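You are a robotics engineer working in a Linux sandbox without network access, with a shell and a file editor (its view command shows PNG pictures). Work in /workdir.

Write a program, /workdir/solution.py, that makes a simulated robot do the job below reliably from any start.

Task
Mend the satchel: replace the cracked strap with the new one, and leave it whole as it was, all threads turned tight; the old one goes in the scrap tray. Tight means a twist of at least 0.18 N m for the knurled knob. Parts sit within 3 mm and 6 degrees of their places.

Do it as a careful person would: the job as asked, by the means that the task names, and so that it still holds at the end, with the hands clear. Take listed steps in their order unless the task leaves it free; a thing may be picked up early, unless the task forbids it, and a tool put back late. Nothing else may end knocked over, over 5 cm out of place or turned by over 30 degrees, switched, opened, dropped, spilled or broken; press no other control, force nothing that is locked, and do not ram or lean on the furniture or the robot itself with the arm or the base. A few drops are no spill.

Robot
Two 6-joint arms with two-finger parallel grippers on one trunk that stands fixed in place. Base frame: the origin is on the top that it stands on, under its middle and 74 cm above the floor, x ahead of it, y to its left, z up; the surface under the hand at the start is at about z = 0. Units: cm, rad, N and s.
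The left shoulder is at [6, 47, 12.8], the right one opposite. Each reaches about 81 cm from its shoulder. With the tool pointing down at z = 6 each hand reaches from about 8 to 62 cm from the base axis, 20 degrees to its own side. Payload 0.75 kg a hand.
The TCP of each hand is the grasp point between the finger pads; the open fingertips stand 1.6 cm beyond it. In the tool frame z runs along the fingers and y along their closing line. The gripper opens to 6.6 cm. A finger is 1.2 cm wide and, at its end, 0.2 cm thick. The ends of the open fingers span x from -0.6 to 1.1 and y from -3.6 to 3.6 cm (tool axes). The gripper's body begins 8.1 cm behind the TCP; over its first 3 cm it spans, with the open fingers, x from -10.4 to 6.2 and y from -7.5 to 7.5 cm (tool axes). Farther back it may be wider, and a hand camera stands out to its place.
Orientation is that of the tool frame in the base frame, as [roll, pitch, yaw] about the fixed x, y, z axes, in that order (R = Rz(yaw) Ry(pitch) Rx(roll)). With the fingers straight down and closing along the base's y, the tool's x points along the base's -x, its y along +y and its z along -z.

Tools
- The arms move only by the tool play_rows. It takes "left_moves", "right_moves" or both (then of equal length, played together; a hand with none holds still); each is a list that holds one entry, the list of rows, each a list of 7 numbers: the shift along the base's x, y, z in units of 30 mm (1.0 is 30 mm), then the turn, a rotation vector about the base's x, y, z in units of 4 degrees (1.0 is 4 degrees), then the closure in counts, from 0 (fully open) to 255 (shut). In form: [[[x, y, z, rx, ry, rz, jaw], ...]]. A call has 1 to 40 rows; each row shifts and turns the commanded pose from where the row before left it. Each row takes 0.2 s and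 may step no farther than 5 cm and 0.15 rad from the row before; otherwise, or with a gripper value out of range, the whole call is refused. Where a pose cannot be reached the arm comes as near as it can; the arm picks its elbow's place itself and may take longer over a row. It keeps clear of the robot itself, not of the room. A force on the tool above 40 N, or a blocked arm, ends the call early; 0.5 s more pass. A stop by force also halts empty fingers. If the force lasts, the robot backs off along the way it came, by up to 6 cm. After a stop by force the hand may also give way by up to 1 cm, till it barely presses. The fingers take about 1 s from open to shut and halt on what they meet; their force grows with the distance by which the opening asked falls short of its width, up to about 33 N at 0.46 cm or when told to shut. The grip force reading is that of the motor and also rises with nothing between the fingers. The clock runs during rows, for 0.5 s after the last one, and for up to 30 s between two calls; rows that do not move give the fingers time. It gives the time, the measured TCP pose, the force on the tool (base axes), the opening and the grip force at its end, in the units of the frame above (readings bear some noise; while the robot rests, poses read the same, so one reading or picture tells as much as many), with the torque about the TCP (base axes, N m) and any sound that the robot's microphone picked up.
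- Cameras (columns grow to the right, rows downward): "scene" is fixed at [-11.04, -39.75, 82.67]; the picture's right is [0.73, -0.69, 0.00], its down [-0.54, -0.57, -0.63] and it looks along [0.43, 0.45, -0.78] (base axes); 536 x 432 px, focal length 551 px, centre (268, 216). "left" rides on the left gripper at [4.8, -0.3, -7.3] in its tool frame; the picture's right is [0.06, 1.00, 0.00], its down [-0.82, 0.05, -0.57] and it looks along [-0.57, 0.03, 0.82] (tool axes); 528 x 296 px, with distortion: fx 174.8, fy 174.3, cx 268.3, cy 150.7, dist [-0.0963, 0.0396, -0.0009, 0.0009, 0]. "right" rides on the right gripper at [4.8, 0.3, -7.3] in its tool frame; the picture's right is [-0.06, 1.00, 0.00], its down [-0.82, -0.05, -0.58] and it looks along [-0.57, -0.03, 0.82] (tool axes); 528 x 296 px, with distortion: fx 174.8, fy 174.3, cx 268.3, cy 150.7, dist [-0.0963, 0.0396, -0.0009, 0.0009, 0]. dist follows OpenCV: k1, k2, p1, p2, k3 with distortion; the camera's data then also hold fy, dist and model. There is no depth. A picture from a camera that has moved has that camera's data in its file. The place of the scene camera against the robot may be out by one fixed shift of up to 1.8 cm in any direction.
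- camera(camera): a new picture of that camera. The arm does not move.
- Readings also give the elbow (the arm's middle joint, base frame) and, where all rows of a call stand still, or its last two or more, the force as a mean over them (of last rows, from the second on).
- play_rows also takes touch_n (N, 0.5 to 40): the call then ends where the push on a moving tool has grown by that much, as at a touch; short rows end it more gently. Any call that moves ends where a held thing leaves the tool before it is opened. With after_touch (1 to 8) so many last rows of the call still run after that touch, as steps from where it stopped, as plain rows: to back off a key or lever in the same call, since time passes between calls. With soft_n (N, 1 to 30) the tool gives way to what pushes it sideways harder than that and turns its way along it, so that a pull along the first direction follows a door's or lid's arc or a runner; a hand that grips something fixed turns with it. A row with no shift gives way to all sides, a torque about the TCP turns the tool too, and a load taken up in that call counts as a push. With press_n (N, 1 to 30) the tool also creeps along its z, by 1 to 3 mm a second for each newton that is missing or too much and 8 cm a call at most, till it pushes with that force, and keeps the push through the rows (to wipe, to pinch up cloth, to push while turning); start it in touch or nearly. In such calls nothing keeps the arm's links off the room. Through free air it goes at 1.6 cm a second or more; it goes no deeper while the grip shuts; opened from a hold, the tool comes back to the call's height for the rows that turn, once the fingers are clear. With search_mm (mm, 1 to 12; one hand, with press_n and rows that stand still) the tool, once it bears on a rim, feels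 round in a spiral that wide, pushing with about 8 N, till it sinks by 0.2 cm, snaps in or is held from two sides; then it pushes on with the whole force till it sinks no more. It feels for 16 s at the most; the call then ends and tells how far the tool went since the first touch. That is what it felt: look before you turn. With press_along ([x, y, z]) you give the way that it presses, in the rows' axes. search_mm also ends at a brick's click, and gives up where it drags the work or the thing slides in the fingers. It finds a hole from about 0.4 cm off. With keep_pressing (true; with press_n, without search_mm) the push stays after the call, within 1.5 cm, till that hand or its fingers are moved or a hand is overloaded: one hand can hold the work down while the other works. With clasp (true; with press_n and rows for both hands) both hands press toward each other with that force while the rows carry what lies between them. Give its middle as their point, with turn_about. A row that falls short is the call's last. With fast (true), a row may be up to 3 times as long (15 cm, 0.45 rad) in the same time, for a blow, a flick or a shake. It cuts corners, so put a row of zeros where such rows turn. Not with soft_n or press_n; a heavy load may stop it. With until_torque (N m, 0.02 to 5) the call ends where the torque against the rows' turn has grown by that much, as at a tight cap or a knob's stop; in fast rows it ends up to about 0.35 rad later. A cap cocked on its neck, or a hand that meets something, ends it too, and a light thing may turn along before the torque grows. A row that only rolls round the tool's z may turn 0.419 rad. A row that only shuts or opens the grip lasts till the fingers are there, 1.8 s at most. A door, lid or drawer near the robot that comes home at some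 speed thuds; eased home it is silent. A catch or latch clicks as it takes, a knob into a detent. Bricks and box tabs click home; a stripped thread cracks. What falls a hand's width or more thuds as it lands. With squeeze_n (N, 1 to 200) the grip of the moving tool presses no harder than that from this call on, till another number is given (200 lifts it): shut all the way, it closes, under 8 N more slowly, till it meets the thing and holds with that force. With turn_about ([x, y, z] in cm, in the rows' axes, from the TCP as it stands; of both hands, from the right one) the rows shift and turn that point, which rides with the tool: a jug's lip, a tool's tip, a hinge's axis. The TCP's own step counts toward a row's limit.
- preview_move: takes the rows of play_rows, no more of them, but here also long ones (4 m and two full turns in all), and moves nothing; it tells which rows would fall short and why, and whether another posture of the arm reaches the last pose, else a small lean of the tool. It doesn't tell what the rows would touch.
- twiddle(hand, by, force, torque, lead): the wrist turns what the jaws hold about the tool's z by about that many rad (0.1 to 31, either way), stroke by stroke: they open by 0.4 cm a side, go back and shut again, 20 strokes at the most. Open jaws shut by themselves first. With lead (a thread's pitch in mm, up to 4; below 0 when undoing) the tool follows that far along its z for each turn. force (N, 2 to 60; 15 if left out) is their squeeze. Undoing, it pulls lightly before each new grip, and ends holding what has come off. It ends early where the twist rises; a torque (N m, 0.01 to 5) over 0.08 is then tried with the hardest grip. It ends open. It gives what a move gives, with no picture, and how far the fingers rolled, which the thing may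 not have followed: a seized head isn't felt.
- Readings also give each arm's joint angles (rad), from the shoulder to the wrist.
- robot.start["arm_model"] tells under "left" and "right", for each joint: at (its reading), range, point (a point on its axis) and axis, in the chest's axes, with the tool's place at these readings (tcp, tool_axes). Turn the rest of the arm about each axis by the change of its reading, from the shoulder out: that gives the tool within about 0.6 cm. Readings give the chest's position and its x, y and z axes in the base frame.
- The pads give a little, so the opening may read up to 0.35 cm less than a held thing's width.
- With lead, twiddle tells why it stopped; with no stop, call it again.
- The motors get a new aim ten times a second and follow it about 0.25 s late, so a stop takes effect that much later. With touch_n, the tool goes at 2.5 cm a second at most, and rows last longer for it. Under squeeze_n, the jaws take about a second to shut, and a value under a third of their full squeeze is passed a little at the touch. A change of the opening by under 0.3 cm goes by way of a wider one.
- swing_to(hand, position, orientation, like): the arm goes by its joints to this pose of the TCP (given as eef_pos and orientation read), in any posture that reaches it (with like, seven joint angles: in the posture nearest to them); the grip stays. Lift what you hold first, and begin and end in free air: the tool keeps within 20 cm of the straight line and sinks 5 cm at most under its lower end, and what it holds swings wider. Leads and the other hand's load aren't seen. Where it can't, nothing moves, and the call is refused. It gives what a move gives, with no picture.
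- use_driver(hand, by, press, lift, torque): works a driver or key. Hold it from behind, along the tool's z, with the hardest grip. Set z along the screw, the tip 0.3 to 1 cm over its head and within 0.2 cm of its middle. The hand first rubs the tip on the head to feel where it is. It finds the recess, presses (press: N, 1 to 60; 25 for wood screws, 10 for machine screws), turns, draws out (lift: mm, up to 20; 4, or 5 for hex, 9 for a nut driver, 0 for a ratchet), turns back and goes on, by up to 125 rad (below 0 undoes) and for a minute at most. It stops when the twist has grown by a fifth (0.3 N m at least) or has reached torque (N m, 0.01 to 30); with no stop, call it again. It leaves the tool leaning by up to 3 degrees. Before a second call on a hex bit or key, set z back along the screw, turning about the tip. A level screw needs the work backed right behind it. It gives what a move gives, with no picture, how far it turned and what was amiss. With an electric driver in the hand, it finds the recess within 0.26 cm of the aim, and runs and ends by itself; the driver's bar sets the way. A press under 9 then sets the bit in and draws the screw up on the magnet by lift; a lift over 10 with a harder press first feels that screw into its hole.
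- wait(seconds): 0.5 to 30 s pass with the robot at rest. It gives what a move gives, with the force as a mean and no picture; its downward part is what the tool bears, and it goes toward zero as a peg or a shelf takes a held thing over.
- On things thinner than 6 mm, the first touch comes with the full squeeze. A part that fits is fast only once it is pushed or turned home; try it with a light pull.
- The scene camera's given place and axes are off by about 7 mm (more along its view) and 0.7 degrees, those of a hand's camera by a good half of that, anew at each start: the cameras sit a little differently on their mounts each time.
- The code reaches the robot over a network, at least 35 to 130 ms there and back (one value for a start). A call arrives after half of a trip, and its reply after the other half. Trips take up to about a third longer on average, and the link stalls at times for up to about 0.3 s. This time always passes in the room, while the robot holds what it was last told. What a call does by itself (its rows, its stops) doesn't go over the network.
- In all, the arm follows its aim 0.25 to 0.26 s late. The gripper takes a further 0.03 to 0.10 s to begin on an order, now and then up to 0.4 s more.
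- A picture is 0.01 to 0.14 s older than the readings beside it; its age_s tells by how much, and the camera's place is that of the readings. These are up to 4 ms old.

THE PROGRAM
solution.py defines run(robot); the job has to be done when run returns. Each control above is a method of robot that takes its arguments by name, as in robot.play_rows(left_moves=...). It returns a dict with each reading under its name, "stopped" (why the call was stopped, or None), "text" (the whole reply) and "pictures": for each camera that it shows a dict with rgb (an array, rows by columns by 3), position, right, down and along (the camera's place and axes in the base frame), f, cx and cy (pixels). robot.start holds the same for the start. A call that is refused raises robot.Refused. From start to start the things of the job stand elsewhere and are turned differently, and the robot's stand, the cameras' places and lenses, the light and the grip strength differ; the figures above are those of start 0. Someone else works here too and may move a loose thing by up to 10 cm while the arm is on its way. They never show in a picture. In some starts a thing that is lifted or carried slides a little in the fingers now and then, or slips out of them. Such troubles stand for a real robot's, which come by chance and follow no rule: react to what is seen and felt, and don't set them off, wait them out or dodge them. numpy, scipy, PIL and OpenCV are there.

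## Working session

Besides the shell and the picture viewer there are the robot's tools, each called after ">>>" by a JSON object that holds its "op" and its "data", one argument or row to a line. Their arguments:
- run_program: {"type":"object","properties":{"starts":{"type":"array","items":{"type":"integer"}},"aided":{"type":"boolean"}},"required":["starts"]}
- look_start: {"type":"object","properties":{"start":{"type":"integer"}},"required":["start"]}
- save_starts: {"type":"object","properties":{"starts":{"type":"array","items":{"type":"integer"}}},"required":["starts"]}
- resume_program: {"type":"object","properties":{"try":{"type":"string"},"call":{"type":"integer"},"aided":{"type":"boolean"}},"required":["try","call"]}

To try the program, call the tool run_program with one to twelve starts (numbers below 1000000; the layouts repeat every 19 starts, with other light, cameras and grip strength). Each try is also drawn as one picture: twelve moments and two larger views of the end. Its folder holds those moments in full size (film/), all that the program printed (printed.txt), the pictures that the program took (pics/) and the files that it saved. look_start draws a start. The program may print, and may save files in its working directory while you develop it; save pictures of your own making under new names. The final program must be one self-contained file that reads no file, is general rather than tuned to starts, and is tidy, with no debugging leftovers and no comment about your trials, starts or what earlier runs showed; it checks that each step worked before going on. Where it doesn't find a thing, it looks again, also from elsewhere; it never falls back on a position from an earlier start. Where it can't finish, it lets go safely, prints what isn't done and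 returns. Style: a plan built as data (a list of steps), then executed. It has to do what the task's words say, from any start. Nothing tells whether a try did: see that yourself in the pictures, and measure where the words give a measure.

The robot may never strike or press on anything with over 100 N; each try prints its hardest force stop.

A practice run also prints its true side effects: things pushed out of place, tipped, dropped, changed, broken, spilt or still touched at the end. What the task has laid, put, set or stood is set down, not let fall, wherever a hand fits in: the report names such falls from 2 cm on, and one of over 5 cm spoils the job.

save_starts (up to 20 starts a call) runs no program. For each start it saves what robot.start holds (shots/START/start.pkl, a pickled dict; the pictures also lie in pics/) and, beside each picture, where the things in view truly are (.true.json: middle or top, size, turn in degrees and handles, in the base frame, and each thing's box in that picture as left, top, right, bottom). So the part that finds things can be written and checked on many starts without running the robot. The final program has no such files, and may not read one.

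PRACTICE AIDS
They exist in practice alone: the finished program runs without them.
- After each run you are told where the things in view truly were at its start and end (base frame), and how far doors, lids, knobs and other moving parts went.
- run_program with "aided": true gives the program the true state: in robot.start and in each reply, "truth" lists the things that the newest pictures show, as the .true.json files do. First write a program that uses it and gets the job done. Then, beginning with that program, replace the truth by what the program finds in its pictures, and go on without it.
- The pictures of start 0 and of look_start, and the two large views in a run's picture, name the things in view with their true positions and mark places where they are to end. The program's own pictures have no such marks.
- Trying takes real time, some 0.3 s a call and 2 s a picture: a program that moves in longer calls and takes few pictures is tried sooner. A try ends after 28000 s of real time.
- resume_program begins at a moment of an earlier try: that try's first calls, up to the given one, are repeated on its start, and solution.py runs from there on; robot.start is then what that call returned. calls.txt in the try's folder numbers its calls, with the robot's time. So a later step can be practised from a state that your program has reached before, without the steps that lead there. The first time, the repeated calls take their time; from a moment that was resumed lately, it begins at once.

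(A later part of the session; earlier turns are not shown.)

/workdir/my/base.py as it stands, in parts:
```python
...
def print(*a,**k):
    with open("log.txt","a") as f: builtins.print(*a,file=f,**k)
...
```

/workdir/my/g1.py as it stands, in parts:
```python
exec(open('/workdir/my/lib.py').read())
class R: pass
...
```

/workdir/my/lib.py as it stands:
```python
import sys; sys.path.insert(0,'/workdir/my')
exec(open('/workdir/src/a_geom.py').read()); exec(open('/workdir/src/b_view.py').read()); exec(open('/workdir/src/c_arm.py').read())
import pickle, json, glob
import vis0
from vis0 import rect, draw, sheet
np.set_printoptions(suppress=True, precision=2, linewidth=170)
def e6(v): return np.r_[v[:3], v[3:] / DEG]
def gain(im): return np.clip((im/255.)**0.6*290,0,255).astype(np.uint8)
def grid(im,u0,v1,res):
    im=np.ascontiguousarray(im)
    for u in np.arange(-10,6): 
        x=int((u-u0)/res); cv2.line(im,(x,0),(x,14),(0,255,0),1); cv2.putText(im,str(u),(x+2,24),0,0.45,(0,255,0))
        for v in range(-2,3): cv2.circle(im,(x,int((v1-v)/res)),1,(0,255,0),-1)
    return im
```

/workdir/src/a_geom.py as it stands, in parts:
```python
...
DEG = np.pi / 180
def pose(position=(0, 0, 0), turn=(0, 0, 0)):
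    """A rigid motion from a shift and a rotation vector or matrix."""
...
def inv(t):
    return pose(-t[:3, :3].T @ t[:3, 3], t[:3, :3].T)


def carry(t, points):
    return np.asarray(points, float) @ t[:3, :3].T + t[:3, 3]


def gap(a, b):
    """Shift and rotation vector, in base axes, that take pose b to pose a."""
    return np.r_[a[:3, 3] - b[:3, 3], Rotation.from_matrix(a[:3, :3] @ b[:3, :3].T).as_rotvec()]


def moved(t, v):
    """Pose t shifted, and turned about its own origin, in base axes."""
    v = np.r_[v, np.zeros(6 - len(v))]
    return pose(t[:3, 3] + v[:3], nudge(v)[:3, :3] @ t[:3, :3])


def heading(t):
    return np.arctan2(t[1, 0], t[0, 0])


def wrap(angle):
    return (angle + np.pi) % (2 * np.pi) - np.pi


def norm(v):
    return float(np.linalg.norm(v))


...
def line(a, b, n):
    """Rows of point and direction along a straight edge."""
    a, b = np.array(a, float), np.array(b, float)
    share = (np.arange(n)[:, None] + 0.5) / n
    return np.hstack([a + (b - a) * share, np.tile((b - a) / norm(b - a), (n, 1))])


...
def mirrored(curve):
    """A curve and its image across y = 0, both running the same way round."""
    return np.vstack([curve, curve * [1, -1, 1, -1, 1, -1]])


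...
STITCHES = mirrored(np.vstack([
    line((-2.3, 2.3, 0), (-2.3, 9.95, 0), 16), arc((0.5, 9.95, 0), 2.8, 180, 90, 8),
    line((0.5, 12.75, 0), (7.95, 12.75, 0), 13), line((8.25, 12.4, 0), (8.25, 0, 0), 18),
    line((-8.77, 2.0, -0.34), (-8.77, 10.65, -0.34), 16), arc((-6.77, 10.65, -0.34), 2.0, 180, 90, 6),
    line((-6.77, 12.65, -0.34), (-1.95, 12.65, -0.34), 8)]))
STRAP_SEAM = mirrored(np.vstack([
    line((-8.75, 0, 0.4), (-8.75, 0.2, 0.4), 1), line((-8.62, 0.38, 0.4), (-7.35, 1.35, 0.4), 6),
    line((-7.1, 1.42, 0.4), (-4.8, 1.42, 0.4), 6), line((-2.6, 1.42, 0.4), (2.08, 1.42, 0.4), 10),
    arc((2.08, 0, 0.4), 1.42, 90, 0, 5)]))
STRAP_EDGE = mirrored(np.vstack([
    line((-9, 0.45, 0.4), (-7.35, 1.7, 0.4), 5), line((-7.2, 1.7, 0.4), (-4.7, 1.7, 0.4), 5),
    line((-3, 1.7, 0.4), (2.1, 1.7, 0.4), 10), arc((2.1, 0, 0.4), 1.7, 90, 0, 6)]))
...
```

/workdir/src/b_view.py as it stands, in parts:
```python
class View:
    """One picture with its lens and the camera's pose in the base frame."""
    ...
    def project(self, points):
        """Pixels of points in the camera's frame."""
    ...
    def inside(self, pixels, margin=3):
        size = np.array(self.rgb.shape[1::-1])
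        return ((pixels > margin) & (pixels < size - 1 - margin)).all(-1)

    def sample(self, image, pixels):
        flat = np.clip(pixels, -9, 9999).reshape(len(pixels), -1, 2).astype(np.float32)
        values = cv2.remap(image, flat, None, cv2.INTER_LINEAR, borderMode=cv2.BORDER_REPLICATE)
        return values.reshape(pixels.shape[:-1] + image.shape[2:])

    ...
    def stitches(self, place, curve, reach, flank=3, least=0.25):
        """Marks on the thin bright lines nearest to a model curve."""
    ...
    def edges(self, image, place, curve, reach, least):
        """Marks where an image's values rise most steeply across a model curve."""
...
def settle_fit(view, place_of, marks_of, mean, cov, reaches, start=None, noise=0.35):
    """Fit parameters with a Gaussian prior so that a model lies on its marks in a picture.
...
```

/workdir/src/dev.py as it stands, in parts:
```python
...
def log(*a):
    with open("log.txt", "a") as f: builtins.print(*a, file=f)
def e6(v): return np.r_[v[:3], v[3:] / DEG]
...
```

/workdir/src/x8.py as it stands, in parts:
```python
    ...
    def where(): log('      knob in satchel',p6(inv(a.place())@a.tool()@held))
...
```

View /workdir/my/a.png

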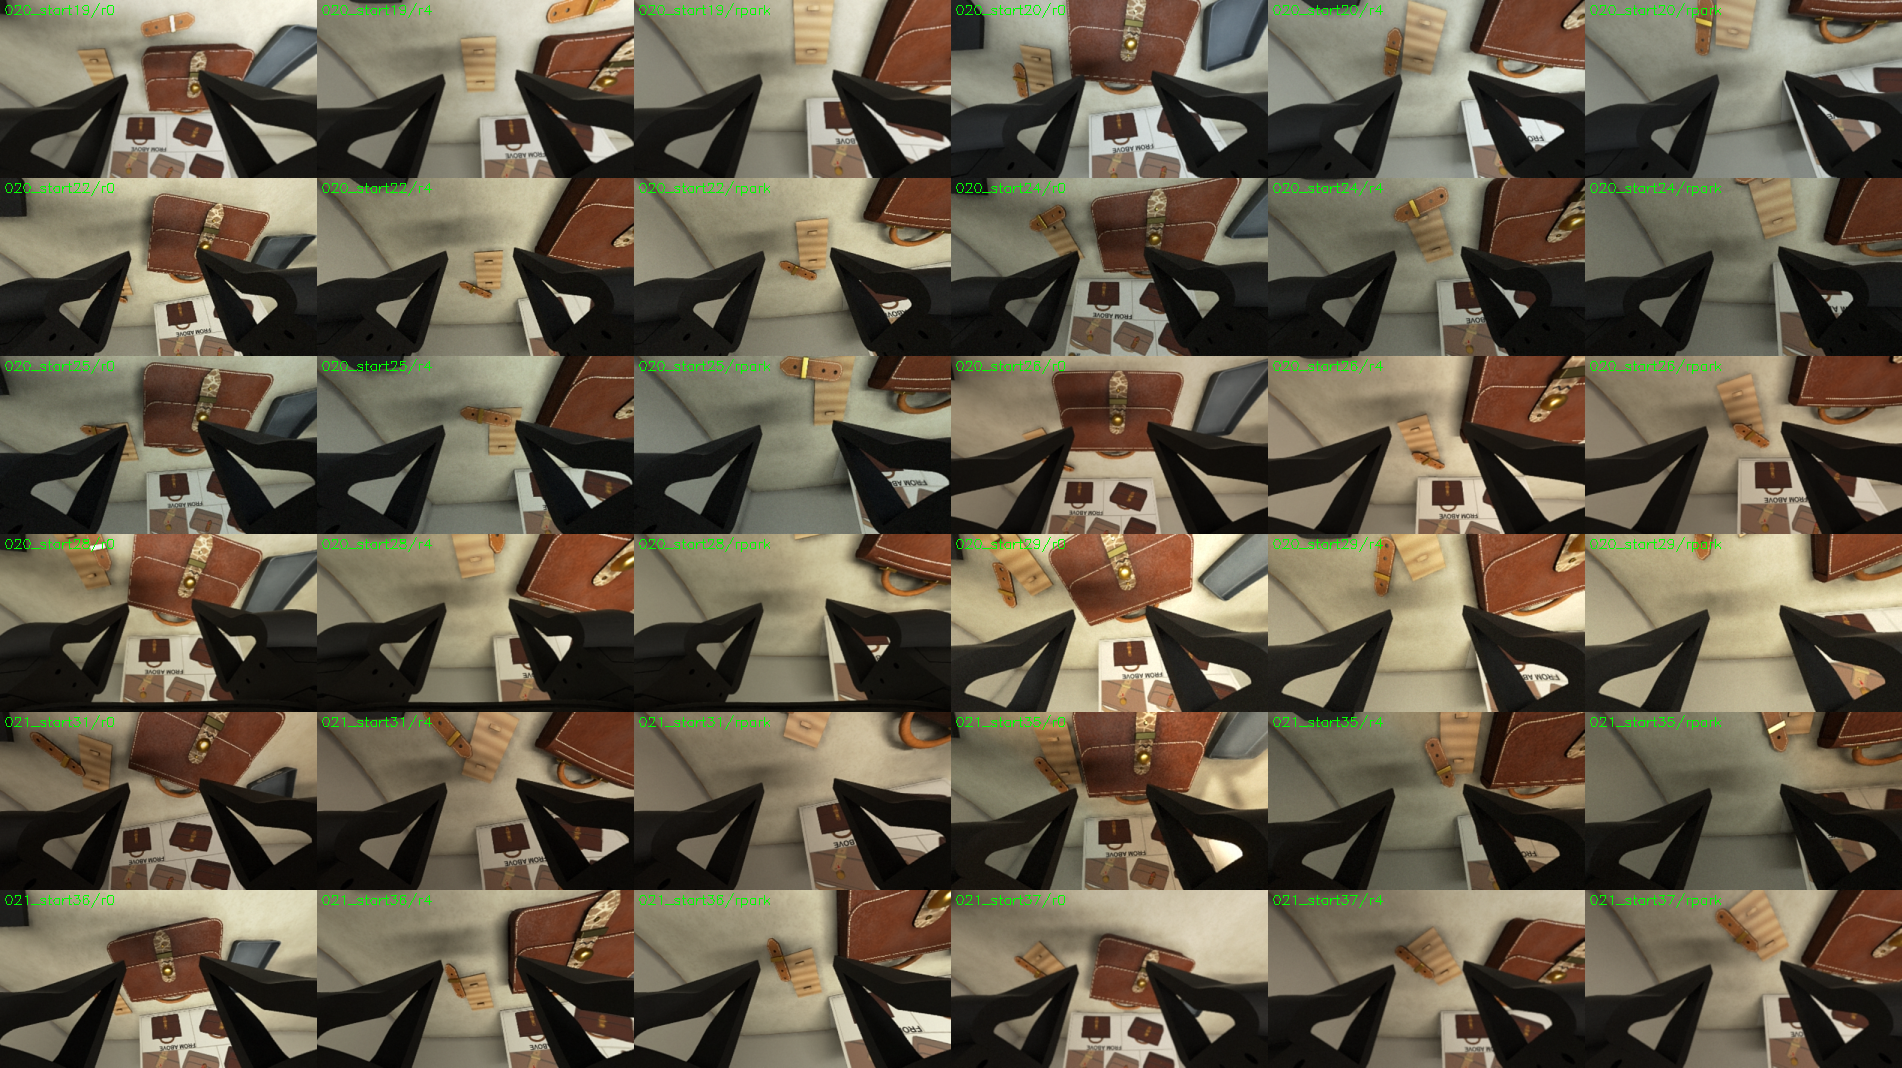

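View /workdir/my/b.png

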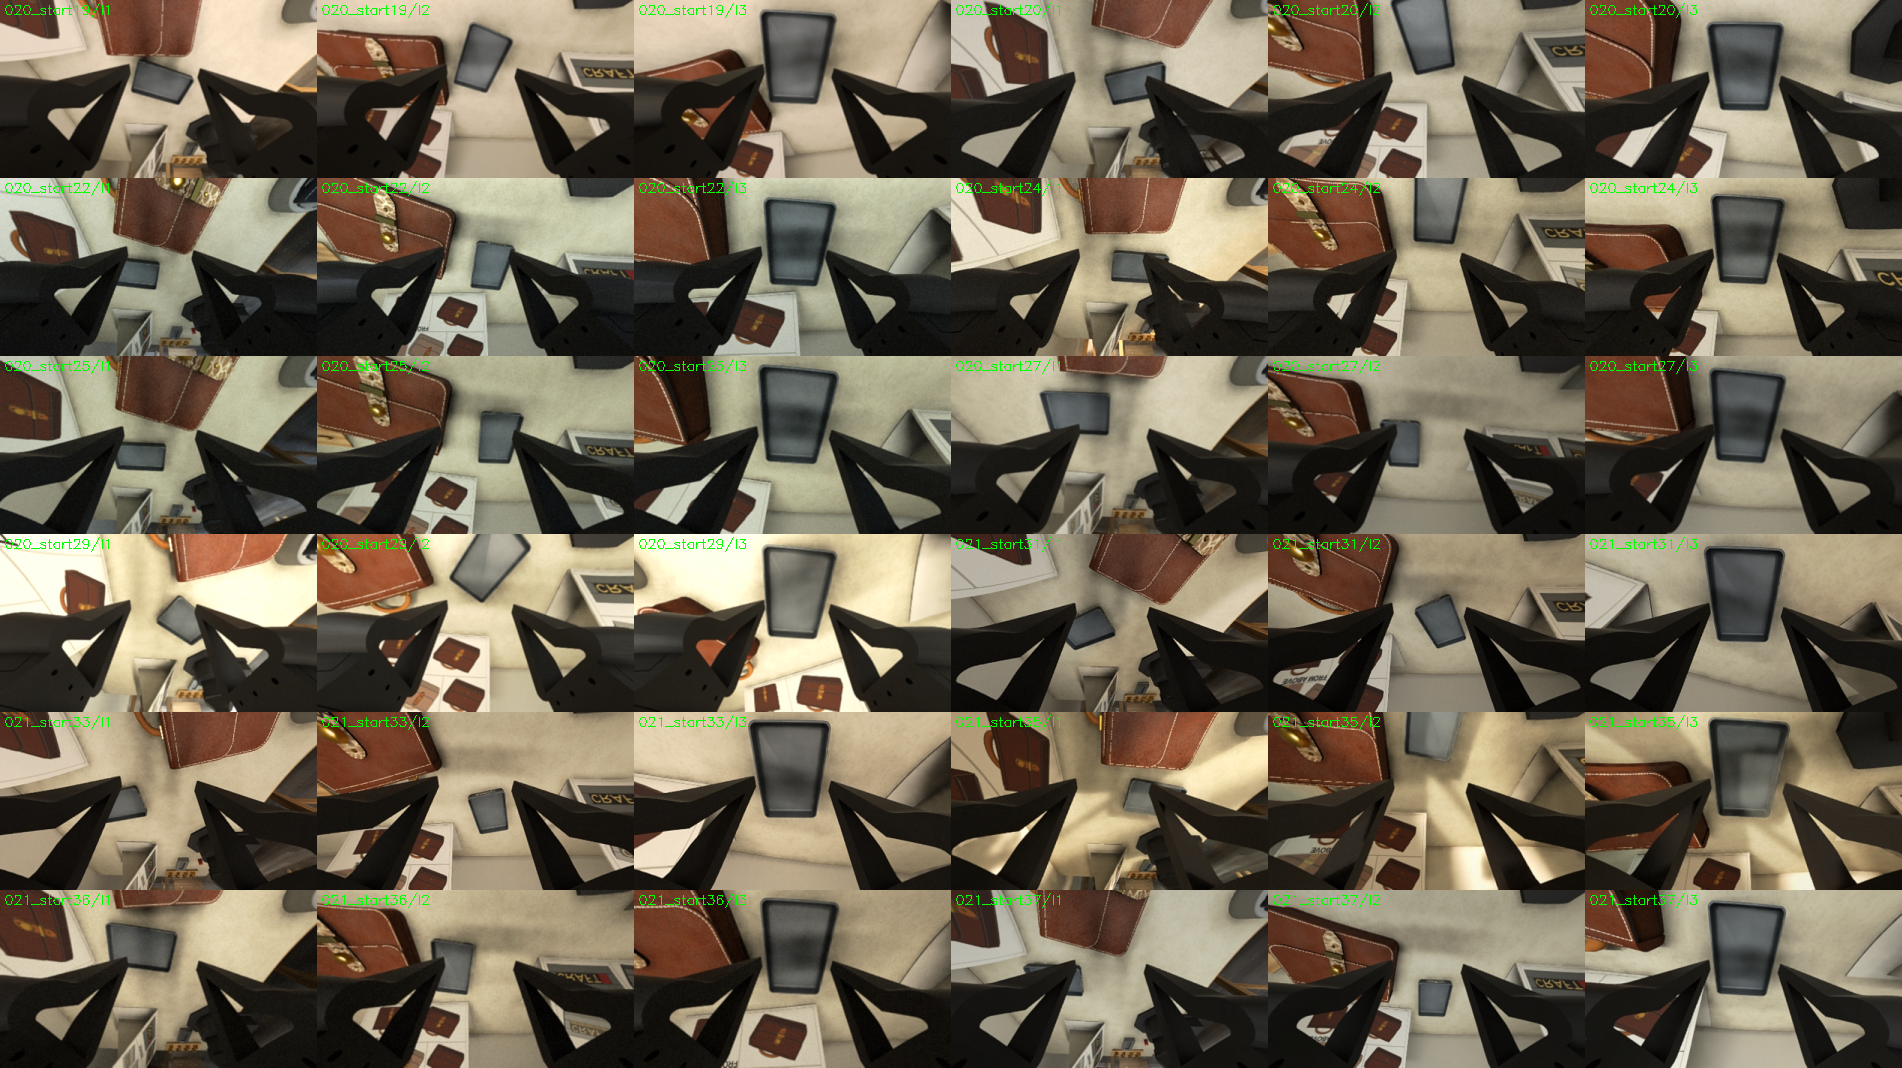

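```bash
cd /workdir; cat > my/s0.py <<'EOF'
exec(open('/workdir/my/lib.py').read())
import time,re
def load(s,n):
    f=glob.glob(f'/workdir/runs/02[01]_start{s}/{n}.pkl')[0]; d=pickle.load(open(f,'rb')); v=View(d['pic']); v.pose=d['cam']
    T=eval(open(f.replace(n+'.pkl','log.txt')).readline()); T.update(d['truth']); return v,T,d
def strap_true(t): return pose((*t['centre'][:2],t['centre'][2]-0.6),(t['yaw']+90)*DEG*Z)@pose((2.6,0,0))
def sat_true(k): return pose((*k['centre'][:2],6),(k['yaw']+90)*DEG*Z)@pose((-3,0,0))
def tray_true(t): return pose((*t['centre'][:2],0),(t['yaw']+90)*DEG*Z)
EOF
cat > my/s1.py <<'EOF'
exec(open('/workdir/my/s0.py').read())
def feats(v,place,pts):
    px=v.project(carry(inv(v.pose)@place,pts)); c=np.median(v.sample(v.rgb,px[None])[0],0)
    return np.r_[np.log((c[0]+8)/(c[1]+8)),np.log((c[1]+8)/(c[2]+8)),c[1]]
for s in range(19,38):
    v,T,d=load(s,'n1'); st=feats(v,d['sat'],[(u,w,.4) for u in (-7,-2,-1,1.2) for w in (-.8,.8)])
    tb=np.median(v.rgb[:110].reshape(-1,3),0); tb=np.r_[np.log((tb[0]+8)/(tb[1]+8)),np.log((tb[1]+8)/(tb[2]+8)),tb[1]]
    rest=T['strap rest']; v4,_,_=load(s,'r3'); rs=feats(v4,tray_true(rest),[(u,w,.8) for u in (-6,-2,0,2,6) for w in (-2,0,2)])
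    v,T,d=load(s,'r1'); sa=feats(v,d['sat'],[(u,w,0) for u in (-5,0,3) for w in (-8,-5,5,8)]); ol=feats(v,d['sat'],[(u,w,.4) for u in (-7,-6.5,-5,-2.5,-2) for w in (-.8,-.5,.5,.8)])
    v,T,d=load(s,'l3'); tr=feats(v,tray_true(T['scrap tray']),[(u,w,.4) for u in (-5,0,5) for w in (-3,0,3)]); t2=feats(v,tray_true(T['scrap tray']),[(u,w,0) for u in (-5,-2,0) for w in (9,10,11)])
    print(s,'strap',st,'table',tb,'rest',rs,'sat',sa,'old',ol,'tray',tr,t2)
EOF
python3 my/s1.py
```

```text
19 strap [ 0.44  0.61 80.84] table [  0.08   0.17 174.  ] rest [  0.22   0.39 131.94] sat [ 0.47  0.29 53.56] old [  0.13   0.26 156.83] tray [ -0.01   0.01 103.51] [  0.1    0.2  156.88]
20 strap [ 0.37  0.46 87.92] table [  0.04   0.15 140.  ] rest [  0.17   0.31 128.69] sat [ 0.43  0.28 52.72] old [  0.16   0.23 133.27] tray [-0.03 -0.01 97.77] [  0.05   0.16 143.73]
21 strap [ 0.46  0.62 56.72] table [  0.05   0.19 133.  ] rest [  0.22   0.38 134.27] sat [ 0.52  0.32 35.15] old [  0.21   0.32 108.66] tray [-0.08 -0.02 98.9 ] [  0.02   0.16 141.12]
22 strap [ 0.42  0.53 67.18] table [  0.07   0.31 125.  ] rest [ 0.25  0.43 87.  ] sat [ 0.49  0.33 54.41] old [  0.22   0.33 122.48] tray [ -0.13  -0.01 102.  ] [  0.01   0.15 152.33]
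23 strap [ 0.46  0.49 66.61] table [  0.08   0.19 112.  ] rest [ 0.26  0.4  89.  ] sat [ 0.47  0.3  46.89] old [ 0.23  0.29 86.06] tray [ -0.07  -0.02 100.28] [  0.01   0.14 138.69]
24 strap [ 0.37  0.48 45.87] table [  0.05   0.18 123.  ] rest [ 0.2   0.37 82.56] sat [ 0.47  0.3  36.08] old [  0.18   0.29 100.69] tray [-0.01  0.04 90.64] [  0.08   0.21 141.31]
25 strap [ 0.35  0.52 67.56] table [  0.01   0.15 154.  ] rest [  0.16   0.4  104.36] sat [ 0.43  0.32 46.4 ] old [  0.18   0.31 103.57] tray [ -0.09   0.03 100.71] [  0.01   0.17 146.26]
26 strap [ 0.54  0.69 61.8 ] table [  0.12   0.22 104.  ] rest [ 0.28  0.44 96.09] sat [ 0.53  0.35 46.44] old [ 0.27  0.36 97.93] tray [-0.02  0.01 93.66] [  0.06   0.18 153.66]
27 strap [ 0.35  0.43 86.49] table [  0.     0.14 125.  ] rest [ 0.23  0.38 85.06] sat [ 0.43  0.26 45.99] old [  0.14   0.26 104.89] tray [-0.05 -0.01 87.57] [  0.04   0.16 132.49]
28 strap [ 0.49  0.74 72.26] table [ 0.36  0.34 92.  ] rest [ 0.14  0.21 25.59] sat [ 0.55  0.41 63.79] old [  0.15   0.33 182.31] tray [-0.    0.07 83.59] [  0.09   0.23 125.82]
29 strap [  0.46   0.61 104.25] table [  0.09   0.26 156.  ] rest [ 0.1   0.14 37.45] sat [ 0.54  0.4  68.49] old [  0.23   0.36 142.47] tray [  0.01   0.08 126.7 ] [  0.07   0.24 207.75]
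30 strap [ 0.51  0.6  69.94] table [  0.12   0.2  151.  ] rest [  0.29   0.42 114.31] sat [ 0.54  0.34 54.43] old [  0.27   0.33 124.49] tray [ 0.02  0.02 80.42] [  0.1    0.16 127.91]
31 strap [ 0.5   0.58 56.16] table [  0.1    0.21 132.  ] rest [  0.27   0.39 118.14] sat [ 0.53  0.31 49.55] old [  0.29   0.34 103.62] tray [-0.03  0.   70.76] [  0.09   0.21 149.52]
32 strap [ 0.52  0.7  85.09] table [  0.11   0.25 176.  ] rest [  0.27   0.41 166.67] sat [ 0.6   0.38 56.97] old [ 0.26  0.36 81.88] tray [  0.     0.05 113.99] [  0.1    0.28 180.22]
33 strap [ 0.46  0.59 71.86] table [  0.09   0.22 127.  ] rest [  0.27   0.44 116.88] sat [ 0.5   0.35 68.05] old [  0.21   0.33 117.13] tray [ 0.01  0.05 81.65] [  0.12   0.21 164.28]
34 strap [ 0.43  0.48 69.68] table [  0.07   0.23 108.  ] rest [  0.24   0.39 125.25] sat [ 0.48  0.3  53.3 ] old [ 0.16  0.32 87.89] tray [-0.03  0.05 80.93] [  0.07   0.2  120.05]
35 strap [ 0.48  0.57 52.75] table [ 0.12  0.28 94.  ] rest [  0.28   0.46 121.67] sat [ 0.46  0.37 38.22] old [  0.32   0.43 105.98] tray [-0.03  0.07 88.25] [  0.13   0.28 126.81]
36 strap [ 0.49  0.64 53.83] table [  0.06   0.21 115.  ] rest [ 0.    0.13 22.81] sat [ 0.49  0.31 45.25] old [  0.24   0.34 103.22] tray [ 0.    0.07 99.8 ] [  0.11   0.23 136.66]
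37 strap [ 0.49  0.6  62.59] table [  0.1    0.19 145.  ] rest [ 0.28  0.39 95.02] sat [ 0.52  0.35 50.05] old [  0.24   0.3  129.45] tray [-0.05 -0.02 74.86] [  0.05   0.16 161.05]
```

```bash
cd /workdir; cat > my/search.py <<'EOF'
TRAY_RIM = mirrored(np.vstack([line((-8.5, 0, 2.5), (-8.5, 4.6, 2.5), 6), line((-7.6, 5.5, 2.5), (7.6, 5.5, 2.5), 18),
                               line((8.5, 4.6, 2.5), (8.5, 0, 2.5), 6)]))

def flanks(curve, inner, outer):
    """Pairs of points to the right and to the left of a curve."""
    side = np.cross(curve[:, 3:], Z)
    return np.stack([curve[:, :3] + inner * side, curve[:, :3] - outer * side], 1)

def search(self, image, pairs, full, z, area, yaws, cell):
    """Level places, best first, where an image is higher at the first point of each pair than at the second."""
    pad = int(np.linalg.norm(pairs[..., :2], axis=-1).max() / cell) + 2
    xs, ys = (np.arange(low - pad * cell, high + pad * cell, cell) for low, high in area)
    points = carry(inv(self.pose), np.stack(np.broadcast_arrays(xs[:, None], ys, z + pairs[..., 2].mean()), -1))
    pixels = self.project(points)
    seen = (np.linalg.norm(points[..., :2], axis=-1) < 2.2 * points[..., 2]) & self.inside(pixels, 1)
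    top = np.where(seen, self.sample(image, pixels), np.nan).astype(np.float32) / full
    rows, columns = len(xs) - 2 * pad, len(ys) - 2 * pad
    scores = np.zeros((len(yaws), rows, columns), np.float32)
    for score, yaw in zip(scores, yaws):
        for (a, b), (c, d) in np.rint(carry(pose(turn=yaw * Z), pairs)[..., :2] / cell).astype(int) + pad:
            rise = top[a:a + rows, b:b + columns] - top[c:c + rows, d:d + columns]
            score += np.where(np.isnan(rise), 0.2, np.clip(rise, -0.5, 1)) / len(pairs)
    best = scores.max(0)
    peaks = np.argwhere((best == cv2.dilate(best, np.ones((pad, pad)))) & (best > 0.3))
    return [(float(best[i, j]), pose((xs[i + pad], ys[j + pad], z), yaws[scores[:, i, j].argmax()] * Z))
            for i, j in sorted(peaks, key=lambda peak: -best[tuple(peak)])[:3]]
View.search=search
def ridge(v):
    logp=np.log(v.pale)
    hat=cv2.morphologyEx(logp,cv2.MORPH_TOPHAT,np.ones((5,5)))
    red=cv2.blur(v.warm,(9,9))>0.22
    return cv2.GaussianBlur(cv2.dilate(hat*red,np.ones((5,5))),(0,0),2)
def f_sat(v): return v.search(ridge(v),flanks(STITCHES[::2],0,-2.2),0.3,6,((10,45),(-20,15)),np.arange(-60,61,4)*DEG,0.5)
def f_strap(v): return v.search(v.warm,flanks(STRAP_EDGE,0.6,0.7),0.14,0.5,((6,56),(-50,5)),np.arange(0,360,8)*DEG,0.4)
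def f_tray(v):
    lum=v.rgb.mean(2); im=np.where(lum>0.3*np.percentile(lum,80),-v.warm-0.05*np.log(lum+1),np.nan).astype(np.float32)
    return v.search(im,flanks(TRAY_RIM,1.4,1.4),0.09,-1,((8,56),(5,40)),np.arange(-90,90,6)*DEG,0.6)
EOF
cat > my/s2.py <<'EOF'
exec(open('/workdir/my/s0.py').read()); exec(open('/workdir/my/search.py').read())
which=sys.argv[1]
f,names,true,key={'sat':(f_sat,['r0','r1','l0','r4'],sat_true,'leather satchel'),'strap':(f_strap,['r0','r3','r4','n0','n1'],strap_true,'new strap'),'tray':(f_tray,['l1','l2','l3','lpark'],tray_true,'scrap tray')}[which]
for s in range(19,38):
    out=[]
    for n in names:
        v,T,d=load(s,n); t0=time.time(); c=f(v); P=true(T[key]); mid=(-2.6,0,0) if which=='strap' else (0,0,0)
        out.append(n+' '+' '.join(f"{sc:.2f}"+(f"*({norm((carry(p,mid)-carry(P,mid))[:2]):.1f},{wrap(heading(p)-heading(P))/DEG:.0f})" if norm((carry(p,mid)-carry(P,mid))[:2])<5 else '') for sc,p in c[:2]).ljust(26))
    print(s,' | '.join(out),round(time.time()-t0,2))
EOF
python3 my/s2.py sat; python3 my/s2.py strap; python3 my/s2.py tray
```

```text
19 r0 0.62*(0.5,-1) 0.36         | r1 0.68*(0.2,-1) 0.33         | l0 0.65*(0.2,-1) 0.39         | r4 0.43*(0.2,-1) 0.34         0.04
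20 r0 0.32*(1.5,6)               | r1 0.43*(0.7,2)               | l0 0.66*(0.6,2) 0.34          | r4 0.38*(0.4,-2) 0.31         0.04
21 r0 0.58*(2.1,-6) 0.43         | r1 0.79*(1.0,-2) 0.38         | l0 0.61*(0.8,-2) 0.37         | r4 0.47*(0.8,-2) 0.31         0.04
22 r0 0.85*(0.3,3) 0.44          | r1 0.79*(0.4,3) 0.42          | l0 0.74*(0.4,-1) 0.32         | r4 0.51*(0.7,3) 0.31          0.04
23 r0 0.83*(0.7,1) 0.46          | r1 0.85*(0.0,1) 0.43          | l0 0.66*(0.7,1) 0.38          | r4 0.49*(0.5,1) 0.32          0.04
24 r0 0.57*(3.4,0) 0.37          | r1 0.62*(0.9,0) 0.37          | l0 0.80*(0.3,0) 0.44          | r4 0.43*(1.3,0) 0.32          0.04
25 r0 0.71*(1.4,6) 0.37          | r1 0.67*(1.1,2) 0.36          | l0 0.78*(0.4,-2) 0.34         | r4 0.33*(0.9,6)               0.04
26 r0 0.76*(0.4,1) 0.43          | r1 0.73*(0.2,1) 0.44          | l0 0.75*(0.5,1) 0.44          | r4 0.34*(0.2,1) 0.31          0.04
27 r0 0.55*(0.6,0) 0.32          | r1 0.62*(0.4,0)               | l0 0.61*(0.6,0) 0.40          | r4 0.54*(0.4,0) 0.34          0.04
28 r0 0.69*(0.9,1) 0.37          | r1 0.67*(0.4,1) 0.40          | l0 0.84*(0.7,1) 0.46          | r4 0.42*(0.4,-3)              0.04
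29 r0 0.70*(0.6,2) 0.41          | r1 0.71*(0.2,2) 0.44          | l0 0.55*(0.2,-2) 0.36         | r4 0.48*(0.3,-2)              0.04
30 r0 0.52*(1.2,7)               | r1 0.61*(0.8,3) 0.33          | l0 0.68*(0.8,-1) 0.41         | r4 0.38*(0.8,3)               0.04
31 r0 0.58*(1.1,1) 0.35          | r1 0.81*(0.1,1) 0.44          | l0 0.83*(0.1,1) 0.39          | r4 0.36*(4.6,81) 0.30         0.04
32 r0 0.76*(1.8,-3) 0.45         | r1 0.68*(0.8,1) 0.42          | l0 0.58*(0.2,1) 0.40          | r4 0.47*(1.3,-3) 0.34         0.04
33 r0 0.71*(1.6,1) 0.40          | r1 0.71*(0.8,1) 0.45          | l0 0.64*(0.5,1) 0.43          | r4 0.38*(0.3,1)               0.04
34 r0 0.70*(0.2,1) 0.44          | r1 0.79*(0.2,1) 0.42          | l0 0.42*(0.4,-3) 0.33         | r4 0.48*(0.6,1) 0.37          0.05
35 r0 0.72*(0.5,1) 0.45          | r1 0.81*(0.5,1) 0.37          | l0 0.71*(0.2,1) 0.40          | r4 0.48*(0.8,-3) 0.33         0.04
36 r0 0.75*(1.5,4) 0.45          | r1 0.70*(0.6,4) 0.40          | l0 0.50*(0.1,0) 0.37          | r4 0.54*(1.0,0) 0.33          0.05
37 r0 0.57*(1.7,-3) 0.44         | r1 0.63*(0.8,-3) 0.36         | l0 0.79*(0.5,-3) 0.44         | r4 0.39*(1.2,-3) 0.31         0.04
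19 r0 1.00*(0.8,1) 0.83          | r3 0.63 0.60                  | r4 0.68 0.67                  | n0 0.99*(0.4,1) 0.62          | n1 0.92*(0.3,1) 0.79          0.08
20 r0 0.98 0.61                  | r3 0.99*(1.0,1) 0.60          | r4 1.00*(0.6,1) 0.60          | n0 0.98*(0.2,1)               | n1 0.91*(0.3,1)               0.07
21 r0 0.96*(2.5,-2) 0.64         | r3 1.00*(1.2,-2) 1.00*(1.5,-178) | r4 1.00*(1.3,-2) 0.72         | n0 1.00*(1.3,-2) 1.00*(1.2,-2) | n1 1.00*(1.2,-2) 0.83         0.07
22 r0 0.84 0.65                  | r3 0.76 0.64                  | r4 1.00*(1.0,-4) 0.69         | n0 1.00*(0.4,-180) 0.72       | n1 0.99*(0.7,-180) 0.72       0.07
23 r0 0.75 0.63                  | r3 0.97*(0.3,-178) 0.96*(0.5,-2) | r4 0.98*(0.3,-178) 0.96*(0.4,6) | n0 0.99*(0.5,-2) 0.66         | n1 0.99*(0.5,-2) 0.76         0.08
24 r0 0.96*(4.3,-180) 0.63*(4.2,-92) | r3 0.96*(1.1,-4) 0.60         | r4 0.99*(1.2,-180) 0.99*(1.3,-4) | n0 0.99*(1.5,-180) 0.88       | n1 0.95*(1.3,-4) 0.89         0.07
25 r0 0.82*(1.6,-163) 0.76       | r3 0.98*(1.3,5) 0.56          | r4 0.98*(1.1,-3) 0.78         | n0 0.87*(1.0,5) 0.69          | n1 0.90*(1.0,5) 0.71          0.07
26 r0 0.71 0.67                  | r3 0.70 0.66                  | r4 0.94*(0.2,12) 0.56         | n0 0.98*(0.3,4) 0.68          | n1 0.92*(0.3,4) 0.65          0.07
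27 r0 0.74 0.66                  | r3 0.75*(4.2,171) 0.63        | r4 0.98*(0.2,179) 0.73        | n0 0.96*(0.3,3) 0.90          | n1 0.99*(0.3,3) 0.79          0.07
28 r0 0.64 0.63                  | r3 0.97*(0.3,6) 0.60          | r4 0.72 0.57                  | n0 0.98*(0.6,-2) 0.55         | n1 0.95*(0.6,-2) 0.70         0.07
29 r0 0.98*(1.1,5) 0.65          | r3 0.99*(0.4,5) 0.59          | r4 0.93*(0.3,-179) 0.67       | n0 0.82*(0.5,-3) 0.80         | n1 0.85*(0.5,-3) 0.65         0.07
30 r0 0.88*(1.4,5) 0.56          | r3 0.96*(1.1,5) 0.58          | r4 0.95*(0.9,-179) 0.79       | n0 0.98*(0.7,5)               | n1 0.97*(1.4,-4)              0.07
31 r0 0.99*(1.7,-2) 0.64         | r3 0.96*(0.9,-2) 0.64         | r4 0.79*(0.9,-178) 0.73       | n0 0.72*(0.4,-10)             | n1 0.79*(0.4,6)               0.07
32 r0 0.94*(3.7,0) 0.89*(3.4,-176) | r3 0.99*(0.5,176) 0.56        | r4 0.99*(1.0,0) 0.66          | n0 0.97*(0.6,0) 0.57          | n1 0.93*(0.9,-8) 0.54         0.08
33 r0 0.76 0.62                  | r3 1.00*(0.9,178) 0.99*(0.8,2) | r4 1.00*(1.2,178) 0.72        | n0 0.84*(1.0,2) 0.63          | n1 0.83*(0.7,2) 0.58          0.07
34 r0 0.81*(0.1,-3) 0.79*(3.5,-59) | r3 1.00*(0.1,-179) 1.00*(0.4,-3) | r4 1.00*(0.5,-3) 1.00*(0.4,-179) | n0 1.00*(0.1,-3) 1.00*(0.3,-179) | n1 0.95*(0.1,-3) 0.89         0.07
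35 r0 0.99*(1.1,-179) 0.63       | r3 1.00*(0.6,-179) 0.66       | r4 0.99*(0.4,-179) 0.80       | n0 0.99*(0.6,-179) 0.67       | n1 0.94*(0.6,-3) 0.77         0.08
36 r0 0.69 0.63                  | r3 0.83*(1.4,0) 0.82          | r4 0.97*(1.1,0) 0.85          | n0 0.91*(0.2,0) 0.80          | n1 0.86*(0.2,0) 0.77          0.07
37 r0 0.79*(3.1,-115) 0.76       | r3 0.94*(1.3,173) 0.61        | r4 1.00*(0.2,-3) 0.85         | n0 1.00*(0.5,-3)              | n1 0.93*(0.5,-3)              0.07
19 l1 0.89*(0.8,-1) 0.38         | l2 1.00*(0.2,-1) 0.38         | l3 0.79*(0.2,-1) 0.38         | lpark 0.67*(0.7,5) 0.34          0.03
20 l1 0.84*(0.6,3) 0.45          | l2 0.80*(0.5,3) 0.36          | l3 0.91*(0.5,3) 0.36          | lpark 0.51*(1.3,3)               0.03
21 l1 0.73*(0.9,-2) 0.38         | l2 0.79*(0.8,-2) 0.37         | l3 0.76*(0.8,4) 0.33          | lpark 0.60*(1.9,-2) 0.35         0.03
22 l1 0.68*(0.6,-2) 0.68*(1.2,-2) | l2 0.90*(0.0,-2) 0.42         | l3 0.88*(0.6,-2) 0.33         | lpark 0.88*(1.7,4) 0.37          0.03
23 l1 0.86*(1.2,1) 0.37          | l2 0.89*(0.6,1) 0.37          | l3 0.70*(1.2,1) 0.36          | lpark 0.64*(1.6,-5)              0.03
24 l1 0.77*(1.1,1) 0.33          | l2 0.73*(0.4,1) 0.34          | l3 0.80*(0.4,-5) 0.31         | lpark 0.49*(1.9,1) 0.37          0.03
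25 l1 0.81*(0.5,-2) 0.36         | l2 0.81*(0.5,4) 0.37          | l3 0.73*(0.5,-2) 0.34         | lpark 0.95*(1.1,-2) 0.95*(0.5,-2) 0.03
26 l1 0.77*(1.2,3)               | l2 1.00*(0.7,-3) 0.34         | l3 0.73*(0.7,3)               | lpark 0.67*(2.0,-3)              0.03
27 l1 0.77*(1.0,-2)              | l2 0.77*(0.5,-2)              | l3 0.83*(0.5,-2)              | lpark 0.73*(2.1,-2) 0.30         0.03
28 l1 0.83*(0.4,0) 0.35          | l2 1.00*(0.5,0) 0.34          | l3 0.73*(0.5,6) 0.35          | lpark 0.67*(1.6,12) 0.67*(1.0,6) 0.03
29 l1 0.71*(0.5,-2) 0.49         | l2 0.74*(0.2,-2) 0.47         | l3 0.78*(0.2,-2) 0.38         | lpark 0.43*(0.9,4) 0.34          0.03
30 l1 0.68*(1.8,0)               | l2 0.80*(0.6,0) 0.36          | l3 0.87*(0.6,0) 0.30          | lpark 0.47*(1.4,6) 0.32          0.03
31 l1 0.72*(0.9,2) 0.33          | l2 0.87*(0.1,2) 0.87*(0.5,2)  | l3 0.73*(0.5,2)               | lpark 0.99*(0.7,2)               0.03
32 l1 0.93*(0.7,1) 0.38          | l2 0.86*(0.3,1) 0.40          | l3 0.87*(0.3,1) 0.36          | lpark 0.78*(0.3,-5) 0.34         0.03
33 l1 0.63*(1.5,3) 0.39          | l2 1.00*(0.7,3) 0.31          | l3 0.75*(0.3,3)               | lpark 0.95*(1.1,3) 0.34          0.03
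34 l1 0.68*(0.6,-1) 0.36         | l2 0.91*(0.6,-1) 0.34         | l3 0.76*(0.4,-1) 0.37         | lpark 0.87*(2.4,-1) 0.34         0.03
35 l1 0.71*(0.3,7) 0.41          | l2 0.63*(1.0,7) 0.34          | l3 0.80*(0.6,7) 0.39          | lpark                            0.03
36 l1 0.91*(0.2,0)               | l2 0.83*(1.1,0) 0.34          | l3 0.75*(0.4,0) 0.36          | lpark 0.73*(1.9,0)               0.03
37 l1 0.52*(1.0,-1) 0.38         | l2 0.96*(0.4,-1) 0.33         | l3 0.81*(0.2,5) 0.30          | lpark 0.82*(0.6,-1) 0.33         0.03
```

```bash
cd /workdir; cat >> my/search.py <<'EOF'
def tan(v):
    r,g,b=np.moveaxis(np.log(cv2.GaussianBlur(v.rgb,(0,0),0.7)+6),-1,0)
    return np.maximum(np.minimum(r-g+0.12,g-b),0)
KEEP=np.array([[(-1.3,v,0.4),(-3.9,v,0.4)] for v in np.linspace(-1.1,1.1,8)])
def f_strap(v): return v.search(tan(v)**2,np.vstack([flanks(STRAP_EDGE,0.6,0.7),KEEP]),0.15,0.5,((6,56),(-50,5)),np.arange(0,360,8)*DEG,0.4)
EOF
python3 my/s2.py strap | sed 's/  */ /g'
```

```text
19 r0 0.87*(0.8,1) 0.61 | r3 0.45*(0.2,1) 0.43*(0.5,177) | r4 0.58*(0.4,1) 0.58 | n0 0.85*(0.3,1) 0.44 | n1 0.82*(0.3,1) 0.46 0.09
20 r0 0.97 0.46 | r3 0.84*(1.4,1) 0.41 | r4 0.88*(1.0,1) 0.48 | n0 0.75*(0.6,1) | n1 0.76*(0.6,1) 0.09
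21 r0 0.92*(2.5,-2) 0.45 | r3 0.97*(1.2,-2) | r4 0.92*(1.3,-2) 0.64 | n0 1.00*(1.2,-2) 0.43 | n1 1.00*(1.2,-2) 0.44 0.09
22 r0 0.57 0.50 | r3 0.49*(4.7,-76) 0.48 | r4 0.96*(1.3,-4) 0.66 | n0 0.93*(0.4,-4) 0.67 | n1 0.94*(0.4,-4) 0.67 0.09
23 r0 0.70 0.52 | r3 0.88*(0.4,-2) 0.33 | r4 0.91*(0.1,-2) 0.55 | n0 0.80*(0.5,-2) 0.76*(0.2,-178) | n1 0.91*(0.5,-2) 0.61 0.09
24 r0 0.80*(3.8,4) 0.44 | r3 0.88*(1.4,-4) 0.36 | r4 0.83*(1.1,4) 0.49 | n0 0.84*(1.1,-4) 0.66 | n1 0.88*(1.3,4) 0.74 0.09
25 r0 0.64*(1.9,-171) 0.53 | r3 0.88*(1.3,5) | r4 0.94*(1.1,-3) 0.64 | n0 0.81*(1.0,5) 0.58 | n1 0.83*(1.0,5) 0.56 0.09
26 r0 0.62 0.53*(1.4,-164) | r3 0.49 0.47 | r4 0.82*(0.9,-172) 0.53 | n0 0.93*(0.5,4) 0.52 | n1 0.87*(0.8,4) 0.52 0.09
27 r0 0.40 0.32 | r3 0.62*(5.0,171) 0.37 | r4 0.82*(0.3,3) 0.50 | n0 0.69*(0.3,3) 0.52 | n1 0.70*(0.3,3) 0.59 0.09
28 r0 0.50 0.48 | r3 0.96*(0.6,-2) 0.45 | r4 0.52 0.48 | n0 0.93*(0.7,-2) 0.49 | n1 0.89*(0.7,-2) 0.63 0.09
29 r0 0.97*(1.1,5) 0.55 | r3 0.95*(0.8,5) 0.40 | r4 0.90*(0.3,5) 0.60 | n0 0.85*(0.5,-3) 0.68*(2.1,-179) | n1 0.86*(0.5,-3) 0.71*(1.5,-179) 0.09
30 r0 0.78*(1.5,5) 0.74*(2.0,-171) | r3 0.81*(1.0,-179) | r4 0.80*(0.7,5) 0.54 | n0 0.92*(0.3,5) | n1 0.89*(1.4,-4) 0.09
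31 r0 0.95*(1.7,-2) 0.52 | r3 0.90*(0.9,-178) 0.41 | r4 0.78*(0.3,-2) 0.54 | n0 0.70*(0.5,6) | n1 0.76*(0.3,-2) 0.09
32 r0 0.81*(3.7,0) 0.45 | r3 0.91*(0.6,0) 0.86*(0.5,176) | r4 0.90*(0.6,0) 0.56 | n0 0.95*(0.6,0) 0.32 | n1 0.89*(1.0,0) 0.36 0.09
33 r0 0.50 0.44 | r3 0.93*(0.8,2) 0.36 | r4 0.89*(0.8,-6) 0.85*(1.2,178) | n0 0.77*(0.6,2) 0.63*(2.8,178) | n1 0.79*(0.7,2) 0.60*(3.2,178) 0.08
34 r0 0.74*(0.6,-3) 0.55*(3.7,-67) | r3 0.93*(0.5,-3) 0.41 | r4 0.96*(0.1,-3) 0.51 | n0 0.81*(0.1,-3) 0.57 | n1 0.80*(0.1,-3) 0.71*(0.5,-179) 0.08
35 r0 0.95*(0.7,5) 0.51 | r3 0.95*(0.3,5) 0.33 | r4 0.89*(0.4,-3) 0.62 | n0 0.93*(0.4,-3) 0.58 | n1 0.92*(0.6,-3) 0.61 0.09
36 r0 0.52 0.43 | r3 0.70*(1.0,0) 0.37 | r4 0.85*(1.0,0) 0.84*(1.2,-176) | n0 0.88*(0.2,0) 0.70*(2.7,-176) | n1 0.86*(0.2,0) 0.67*(2.6,176) 0.08
37 r0 0.63*(2.2,-11) 0.57 | r3 0.84*(1.6,-3) 0.37 | r4 0.92*(0.2,-3) 0.78 | n0 0.95*(0.5,-3) 0.69*(2.9,173) | n1 0.90*(0.4,-3) 0.09
```

```bash
cd /workdir; cat > my/s3.py <<'EOF'
exec(open('/workdir/my/s0.py').read()); exec(open('/workdir/my/search.py').read())
def fit(v,P,marks,sd,reaches,mid=(0,0,0),starts=(None,)):
    base=inv(v.pose); P=P@pose(mid)
    out=[settle_fit(v,lambda x:base@moved(P,x)@pose(-np.array(mid)),marks,np.zeros(6),np.diag(np.square(sd)),reaches,s) for s in starts]
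    x,cov,m=max(out,key=lambda o:len(o[2]))
    return moved(P,x)@pose(-np.array(mid)),m
def tray_marks(view,place,reach): return view.edges(-np.log(view.rgb[...,0]+10),place,TRAY_RIM,reach,0.3)
def strap_marks2(view, place, reach):
    if reach > 3: return view.edges(view.tan, place, STRAP_EDGE, reach, 0.06)
    return view.stitches(place, STRAP_SEAM, reach, 2, 0.06)
which=sys.argv[1]; ims=[]
for s in range(19,38):
    out=[]
    if which=='tray':
      for n in ('l2','l3'):
        v,T,d=load(s,n); c=f_tray(v); P=tray_true(T['scrap tray']); p=c[0][1]; p[2,3]=0
        p,m=fit(v,p,tray_marks,[2,2,1,2*DEG,2*DEG,6*DEG],(12,8,5,3))
        out.append(f"{n} {len(m)} {e6(gap(p,P))}")
        if n=='l3':
            im=np.ascontiguousarray(v.rgb.astype(np.uint8))
            for q in v.project(carry(inv(v.pose)@p,TRAY_RIM[:,:3])): cv2.circle(im,tuple(np.rint(q).astype(int)),1,(255,0,0),-1)
            for q in m[:,3:5]: cv2.circle(im,tuple(np.rint(q).astype(int)),1,(0,255,0),-1)
            ims.append(im[:200,150:380])
    else:
      for n in ('n0','n1'):
        v,T,d=load(s,n); v.tan=tan(v); c=f_strap(v); P=strap_true(T['new strap']); o=n
        for mk in (strap_marks,strap_marks2):
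          for flip in (0,1):
            p=c[0][1]@pose((-2.6,0,0),flip*np.pi*Z)@pose((2.6,0,0))
            p,m=fit(v,p,mk,[1,1,0.6,8*DEG,8*DEG,5*DEG],(10,6,4,3,3),(-2.6,0,0))
            o+=f" {len(m):2d}"+(f"(t{np.degrees(np.arccos(p[2,2])):2.0f} z{carry(p,(-2.6,0,.6))[2]:.1f})" if not flip else '')
        out.append(o)
      out.append(f"true t{T['new strap']['tilt']} z{T['new strap']['centre'][2]}")
    print(s,' | '.join(out))
if ims: cv2.imwrite('/workdir/my/a.png',np.vstack([np.hstack(ims[i:i+6]) for i in (0,6,12)])[...,::-1])
EOF
python3 my/s3.py tray; python3 my/s3.py strap
```

```text
19 l2 59 [ 0.29 -0.01 -1.22 -1.7  -0.74  0.3 ] | l3 59 [ 0.24 -0.01 -0.93 -0.25 -1.39  0.8 ]
20 l2 46 [ 1.   -0.01 -1.33  0.43 -0.92  2.69] | l3 59 [ 0.97  0.36 -0.75  0.52 -0.8   2.71]
21 l2 45 [-0.28 -0.2  -1.06  0.15 -1.04  0.41] | l3 60 [-0.16 -0.3  -0.7   0.48 -1.69  0.84]
22 l2 54 [ 0.18  0.25 -0.55 -1.65 -2.92 -1.38] | l3 60 [ 0.61  0.58 -0.87 -0.37 -1.03 -0.8 ]
23 l2 60 [-0.59 -0.29 -0.86 -0.4  -3.79  0.13] | l3 60 [-0.52 -0.06 -0.87 -0.08 -2.1   0.08]
24 l2 43 [ 0.08 -0.09 -1.35 -0.28 -1.52 -0.07] | l3 59 [ 0.23 -0.04 -0.8  -0.07 -1.31  0.26]
25 l2 48 [-0.22 -0.21 -0.39 -1.05 -1.6  -2.21] | l3 60 [ 0.11  0.24 -0.8  -0.2  -1.39 -1.75]
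26 l2 60 [ 0.28 -0.68 -1.04  1.24 -1.68  0.33] | l3 60 [ 0.27 -0.64 -0.68  0.52 -1.47  0.23]
27 l2 39 [-0.54 -0.49 -0.25 -0.05 -2.04 -1.5 ] | l3 59 [ 0.43 -0.26 -0.84 -0.49 -1.22 -1.4 ]
28 l2 60 [ 0.75  0.48 -1.03 -1.08 -1.7   1.87] | l3 54 [ 0.7   0.49 -0.73 -0.11 -1.18  2.03]
29 l2 42 [ 0.15  0.17 -1.27 -0.42  0.77 -0.69] | l3 59 [ 0.22 -0.09 -0.85 -1.07 -1.6  -0.98]
30 l2 39 [ 1.07  0.57 -1.43 -0.63 -1.21 -0.51] | l3 60 [ 1.    0.49 -1.   -0.58 -1.62 -0.08]
31 l2 59 [-0.2   0.02 -0.68  3.13 -2.91  2.15] | l3 58 [ 0.31 -0.07 -0.73  0.7  -1.07  1.57]
32 l2 52 [ 0.07  0.17 -0.96  2.19 -3.02  0.21] | l3 59 [ 0.18  0.18 -0.89  0.68 -1.2  -0.33]
33 l2 60 [-0.35  0.03 -0.84  1.3  -5.34  2.82] | l3 58 [ 0.27 -0.39 -0.66  0.38 -1.9   2.67]
34 l2 51 [ 0.38  0.07 -0.2   0.29 -5.35 -1.9 ] | l3 60 [-0.14  0.38 -1.02  1.8  -3.15 -2.14]
35 l2 14 [-0.47  0.39 -0.05  0.63  0.3   0.23] | l3 42 [-0.15  0.1  -0.5   0.93  0.    0.53]
36 l2 42 [-0.27  0.21 -0.81 -0.58 -3.   -0.11] | l3 60 [ 0.    0.3  -0.91  0.24 -1.42  0.22]
37 l2 60 [-0.27 -0.29 -0.89 -0.47 -5.49 -1.01] | l3 60 [ 0.03 -0.04 -0.83  0.26 -1.28 -0.71]
19 n0 38(t 2 z0.5) 24 38(t 2 z0.5) 23 | n1 51(t 3 z0.6) 36 50(t 3 z0.6) 33 | true t0 z0.6
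20 n0 49(t 4 z0.6) 35 50(t 3 z0.6) 35 | n1 50(t 6 z0.6) 37 49(t 7 z0.6) 37 | true t0 z0.6
21 n0 52(t 6 z0.8) 35 52(t 6 z0.8) 33 | n1 44(t 6 z0.9) 33 44(t 6 z0.9) 33 | true t8 z1.1
22 n0 49(t12 z1.3) 29 49(t12 z1.3) 28 | n1 55(t10 z1.3) 40 55(t10 z1.3) 41 | true t7 z1.3
23 n0 55(t 2 z1.3) 38 54(t 2 z1.3) 34 | n1 54(t 3 z1.3) 41 55(t 2 z1.3) 35 | true t0 z1.4
24 n0 47(t 4 z1.2) 33 47(t 4 z1.2) 32 | n1 51(t 3 z1.3) 38 51(t 3 z1.3) 37 | true t0 z1.4
25 n0 56(t10 z1.6) 44 56(t10 z1.6) 38 | n1 53(t10 z1.6) 35 53(t11 z1.6) 36 | true t10 z1.7
26 n0 48(t 9 z1.5) 35 47(t10 z1.3) 35 | n1 49(t13 z1.8) 37 48(t13 z1.8) 37 | true t12 z1.7
27 n0 48(t 5 z1.2) 34 47(t 5 z1.1) 29 | n1 45(t 3 z1.2) 44 56(t 4 z1.3) 41 | true t0 z1.4
28 n0 41(t10 z0.6) 31 40(t 5 z0.4) 27 | n1 48(t19 z1.2) 35 48(t19 z1.2) 37 | true t17 z1.1
29 n0 43(t 5 z0.6) 35 43(t 5 z0.6) 35 | n1 49(t 5 z0.6) 41 49(t 4 z0.6) 44 | true t0 z0.6
30 n0 23(t 1 z1.0) 18 22(t 2 z0.9) 18 | n1 47(t 3 z0.9) 32 48(t 3 z0.9) 33 | true t1 z0.7
31 n0 25(t 5 z0.9) 25 24(t 5 z0.9) 24 | n1 37(t 5 z1.0) 30 36(t 5 z1.0) 31 | true t4 z1.1
32 n0 49(t14 z1.1) 35 49(t14 z1.1) 37 | n1 51(t15 z1.1) 43 51(t15 z1.1) 42 | true t14 z1.0
33 n0 41(t 7 z0.4) 37 41(t 7 z0.4) 37 | n1 42(t 1 z0.4) 38 44(t 2 z0.4) 38 | true t0 z0.6
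34 n0 37(t 1 z0.5) 25 38(t 1 z0.5) 25 | n1 52(t 2 z0.5) 38 42(t 2 z0.5) 37 | true t0 z0.6
35 n0 54(t 4 z1.2) 40 54(t 3 z1.2) 32 | n1 55(t 2 z1.3) 38 56(t 1 z1.3) 40 | true t0 z1.4
36 n0 42(t13 z1.0) 39 42(t13 z1.0) 37 | n1 43(t18 z1.2) 35 43(t18 z1.2) 34 | true t16 z1.1
37 n0 45(t 3 z0.9) 35 44(t 2 z0.9) 34 | n1 45(t 9 z1.0) 33 44(t 2 z0.9) 33 | true t13 z1.2
```

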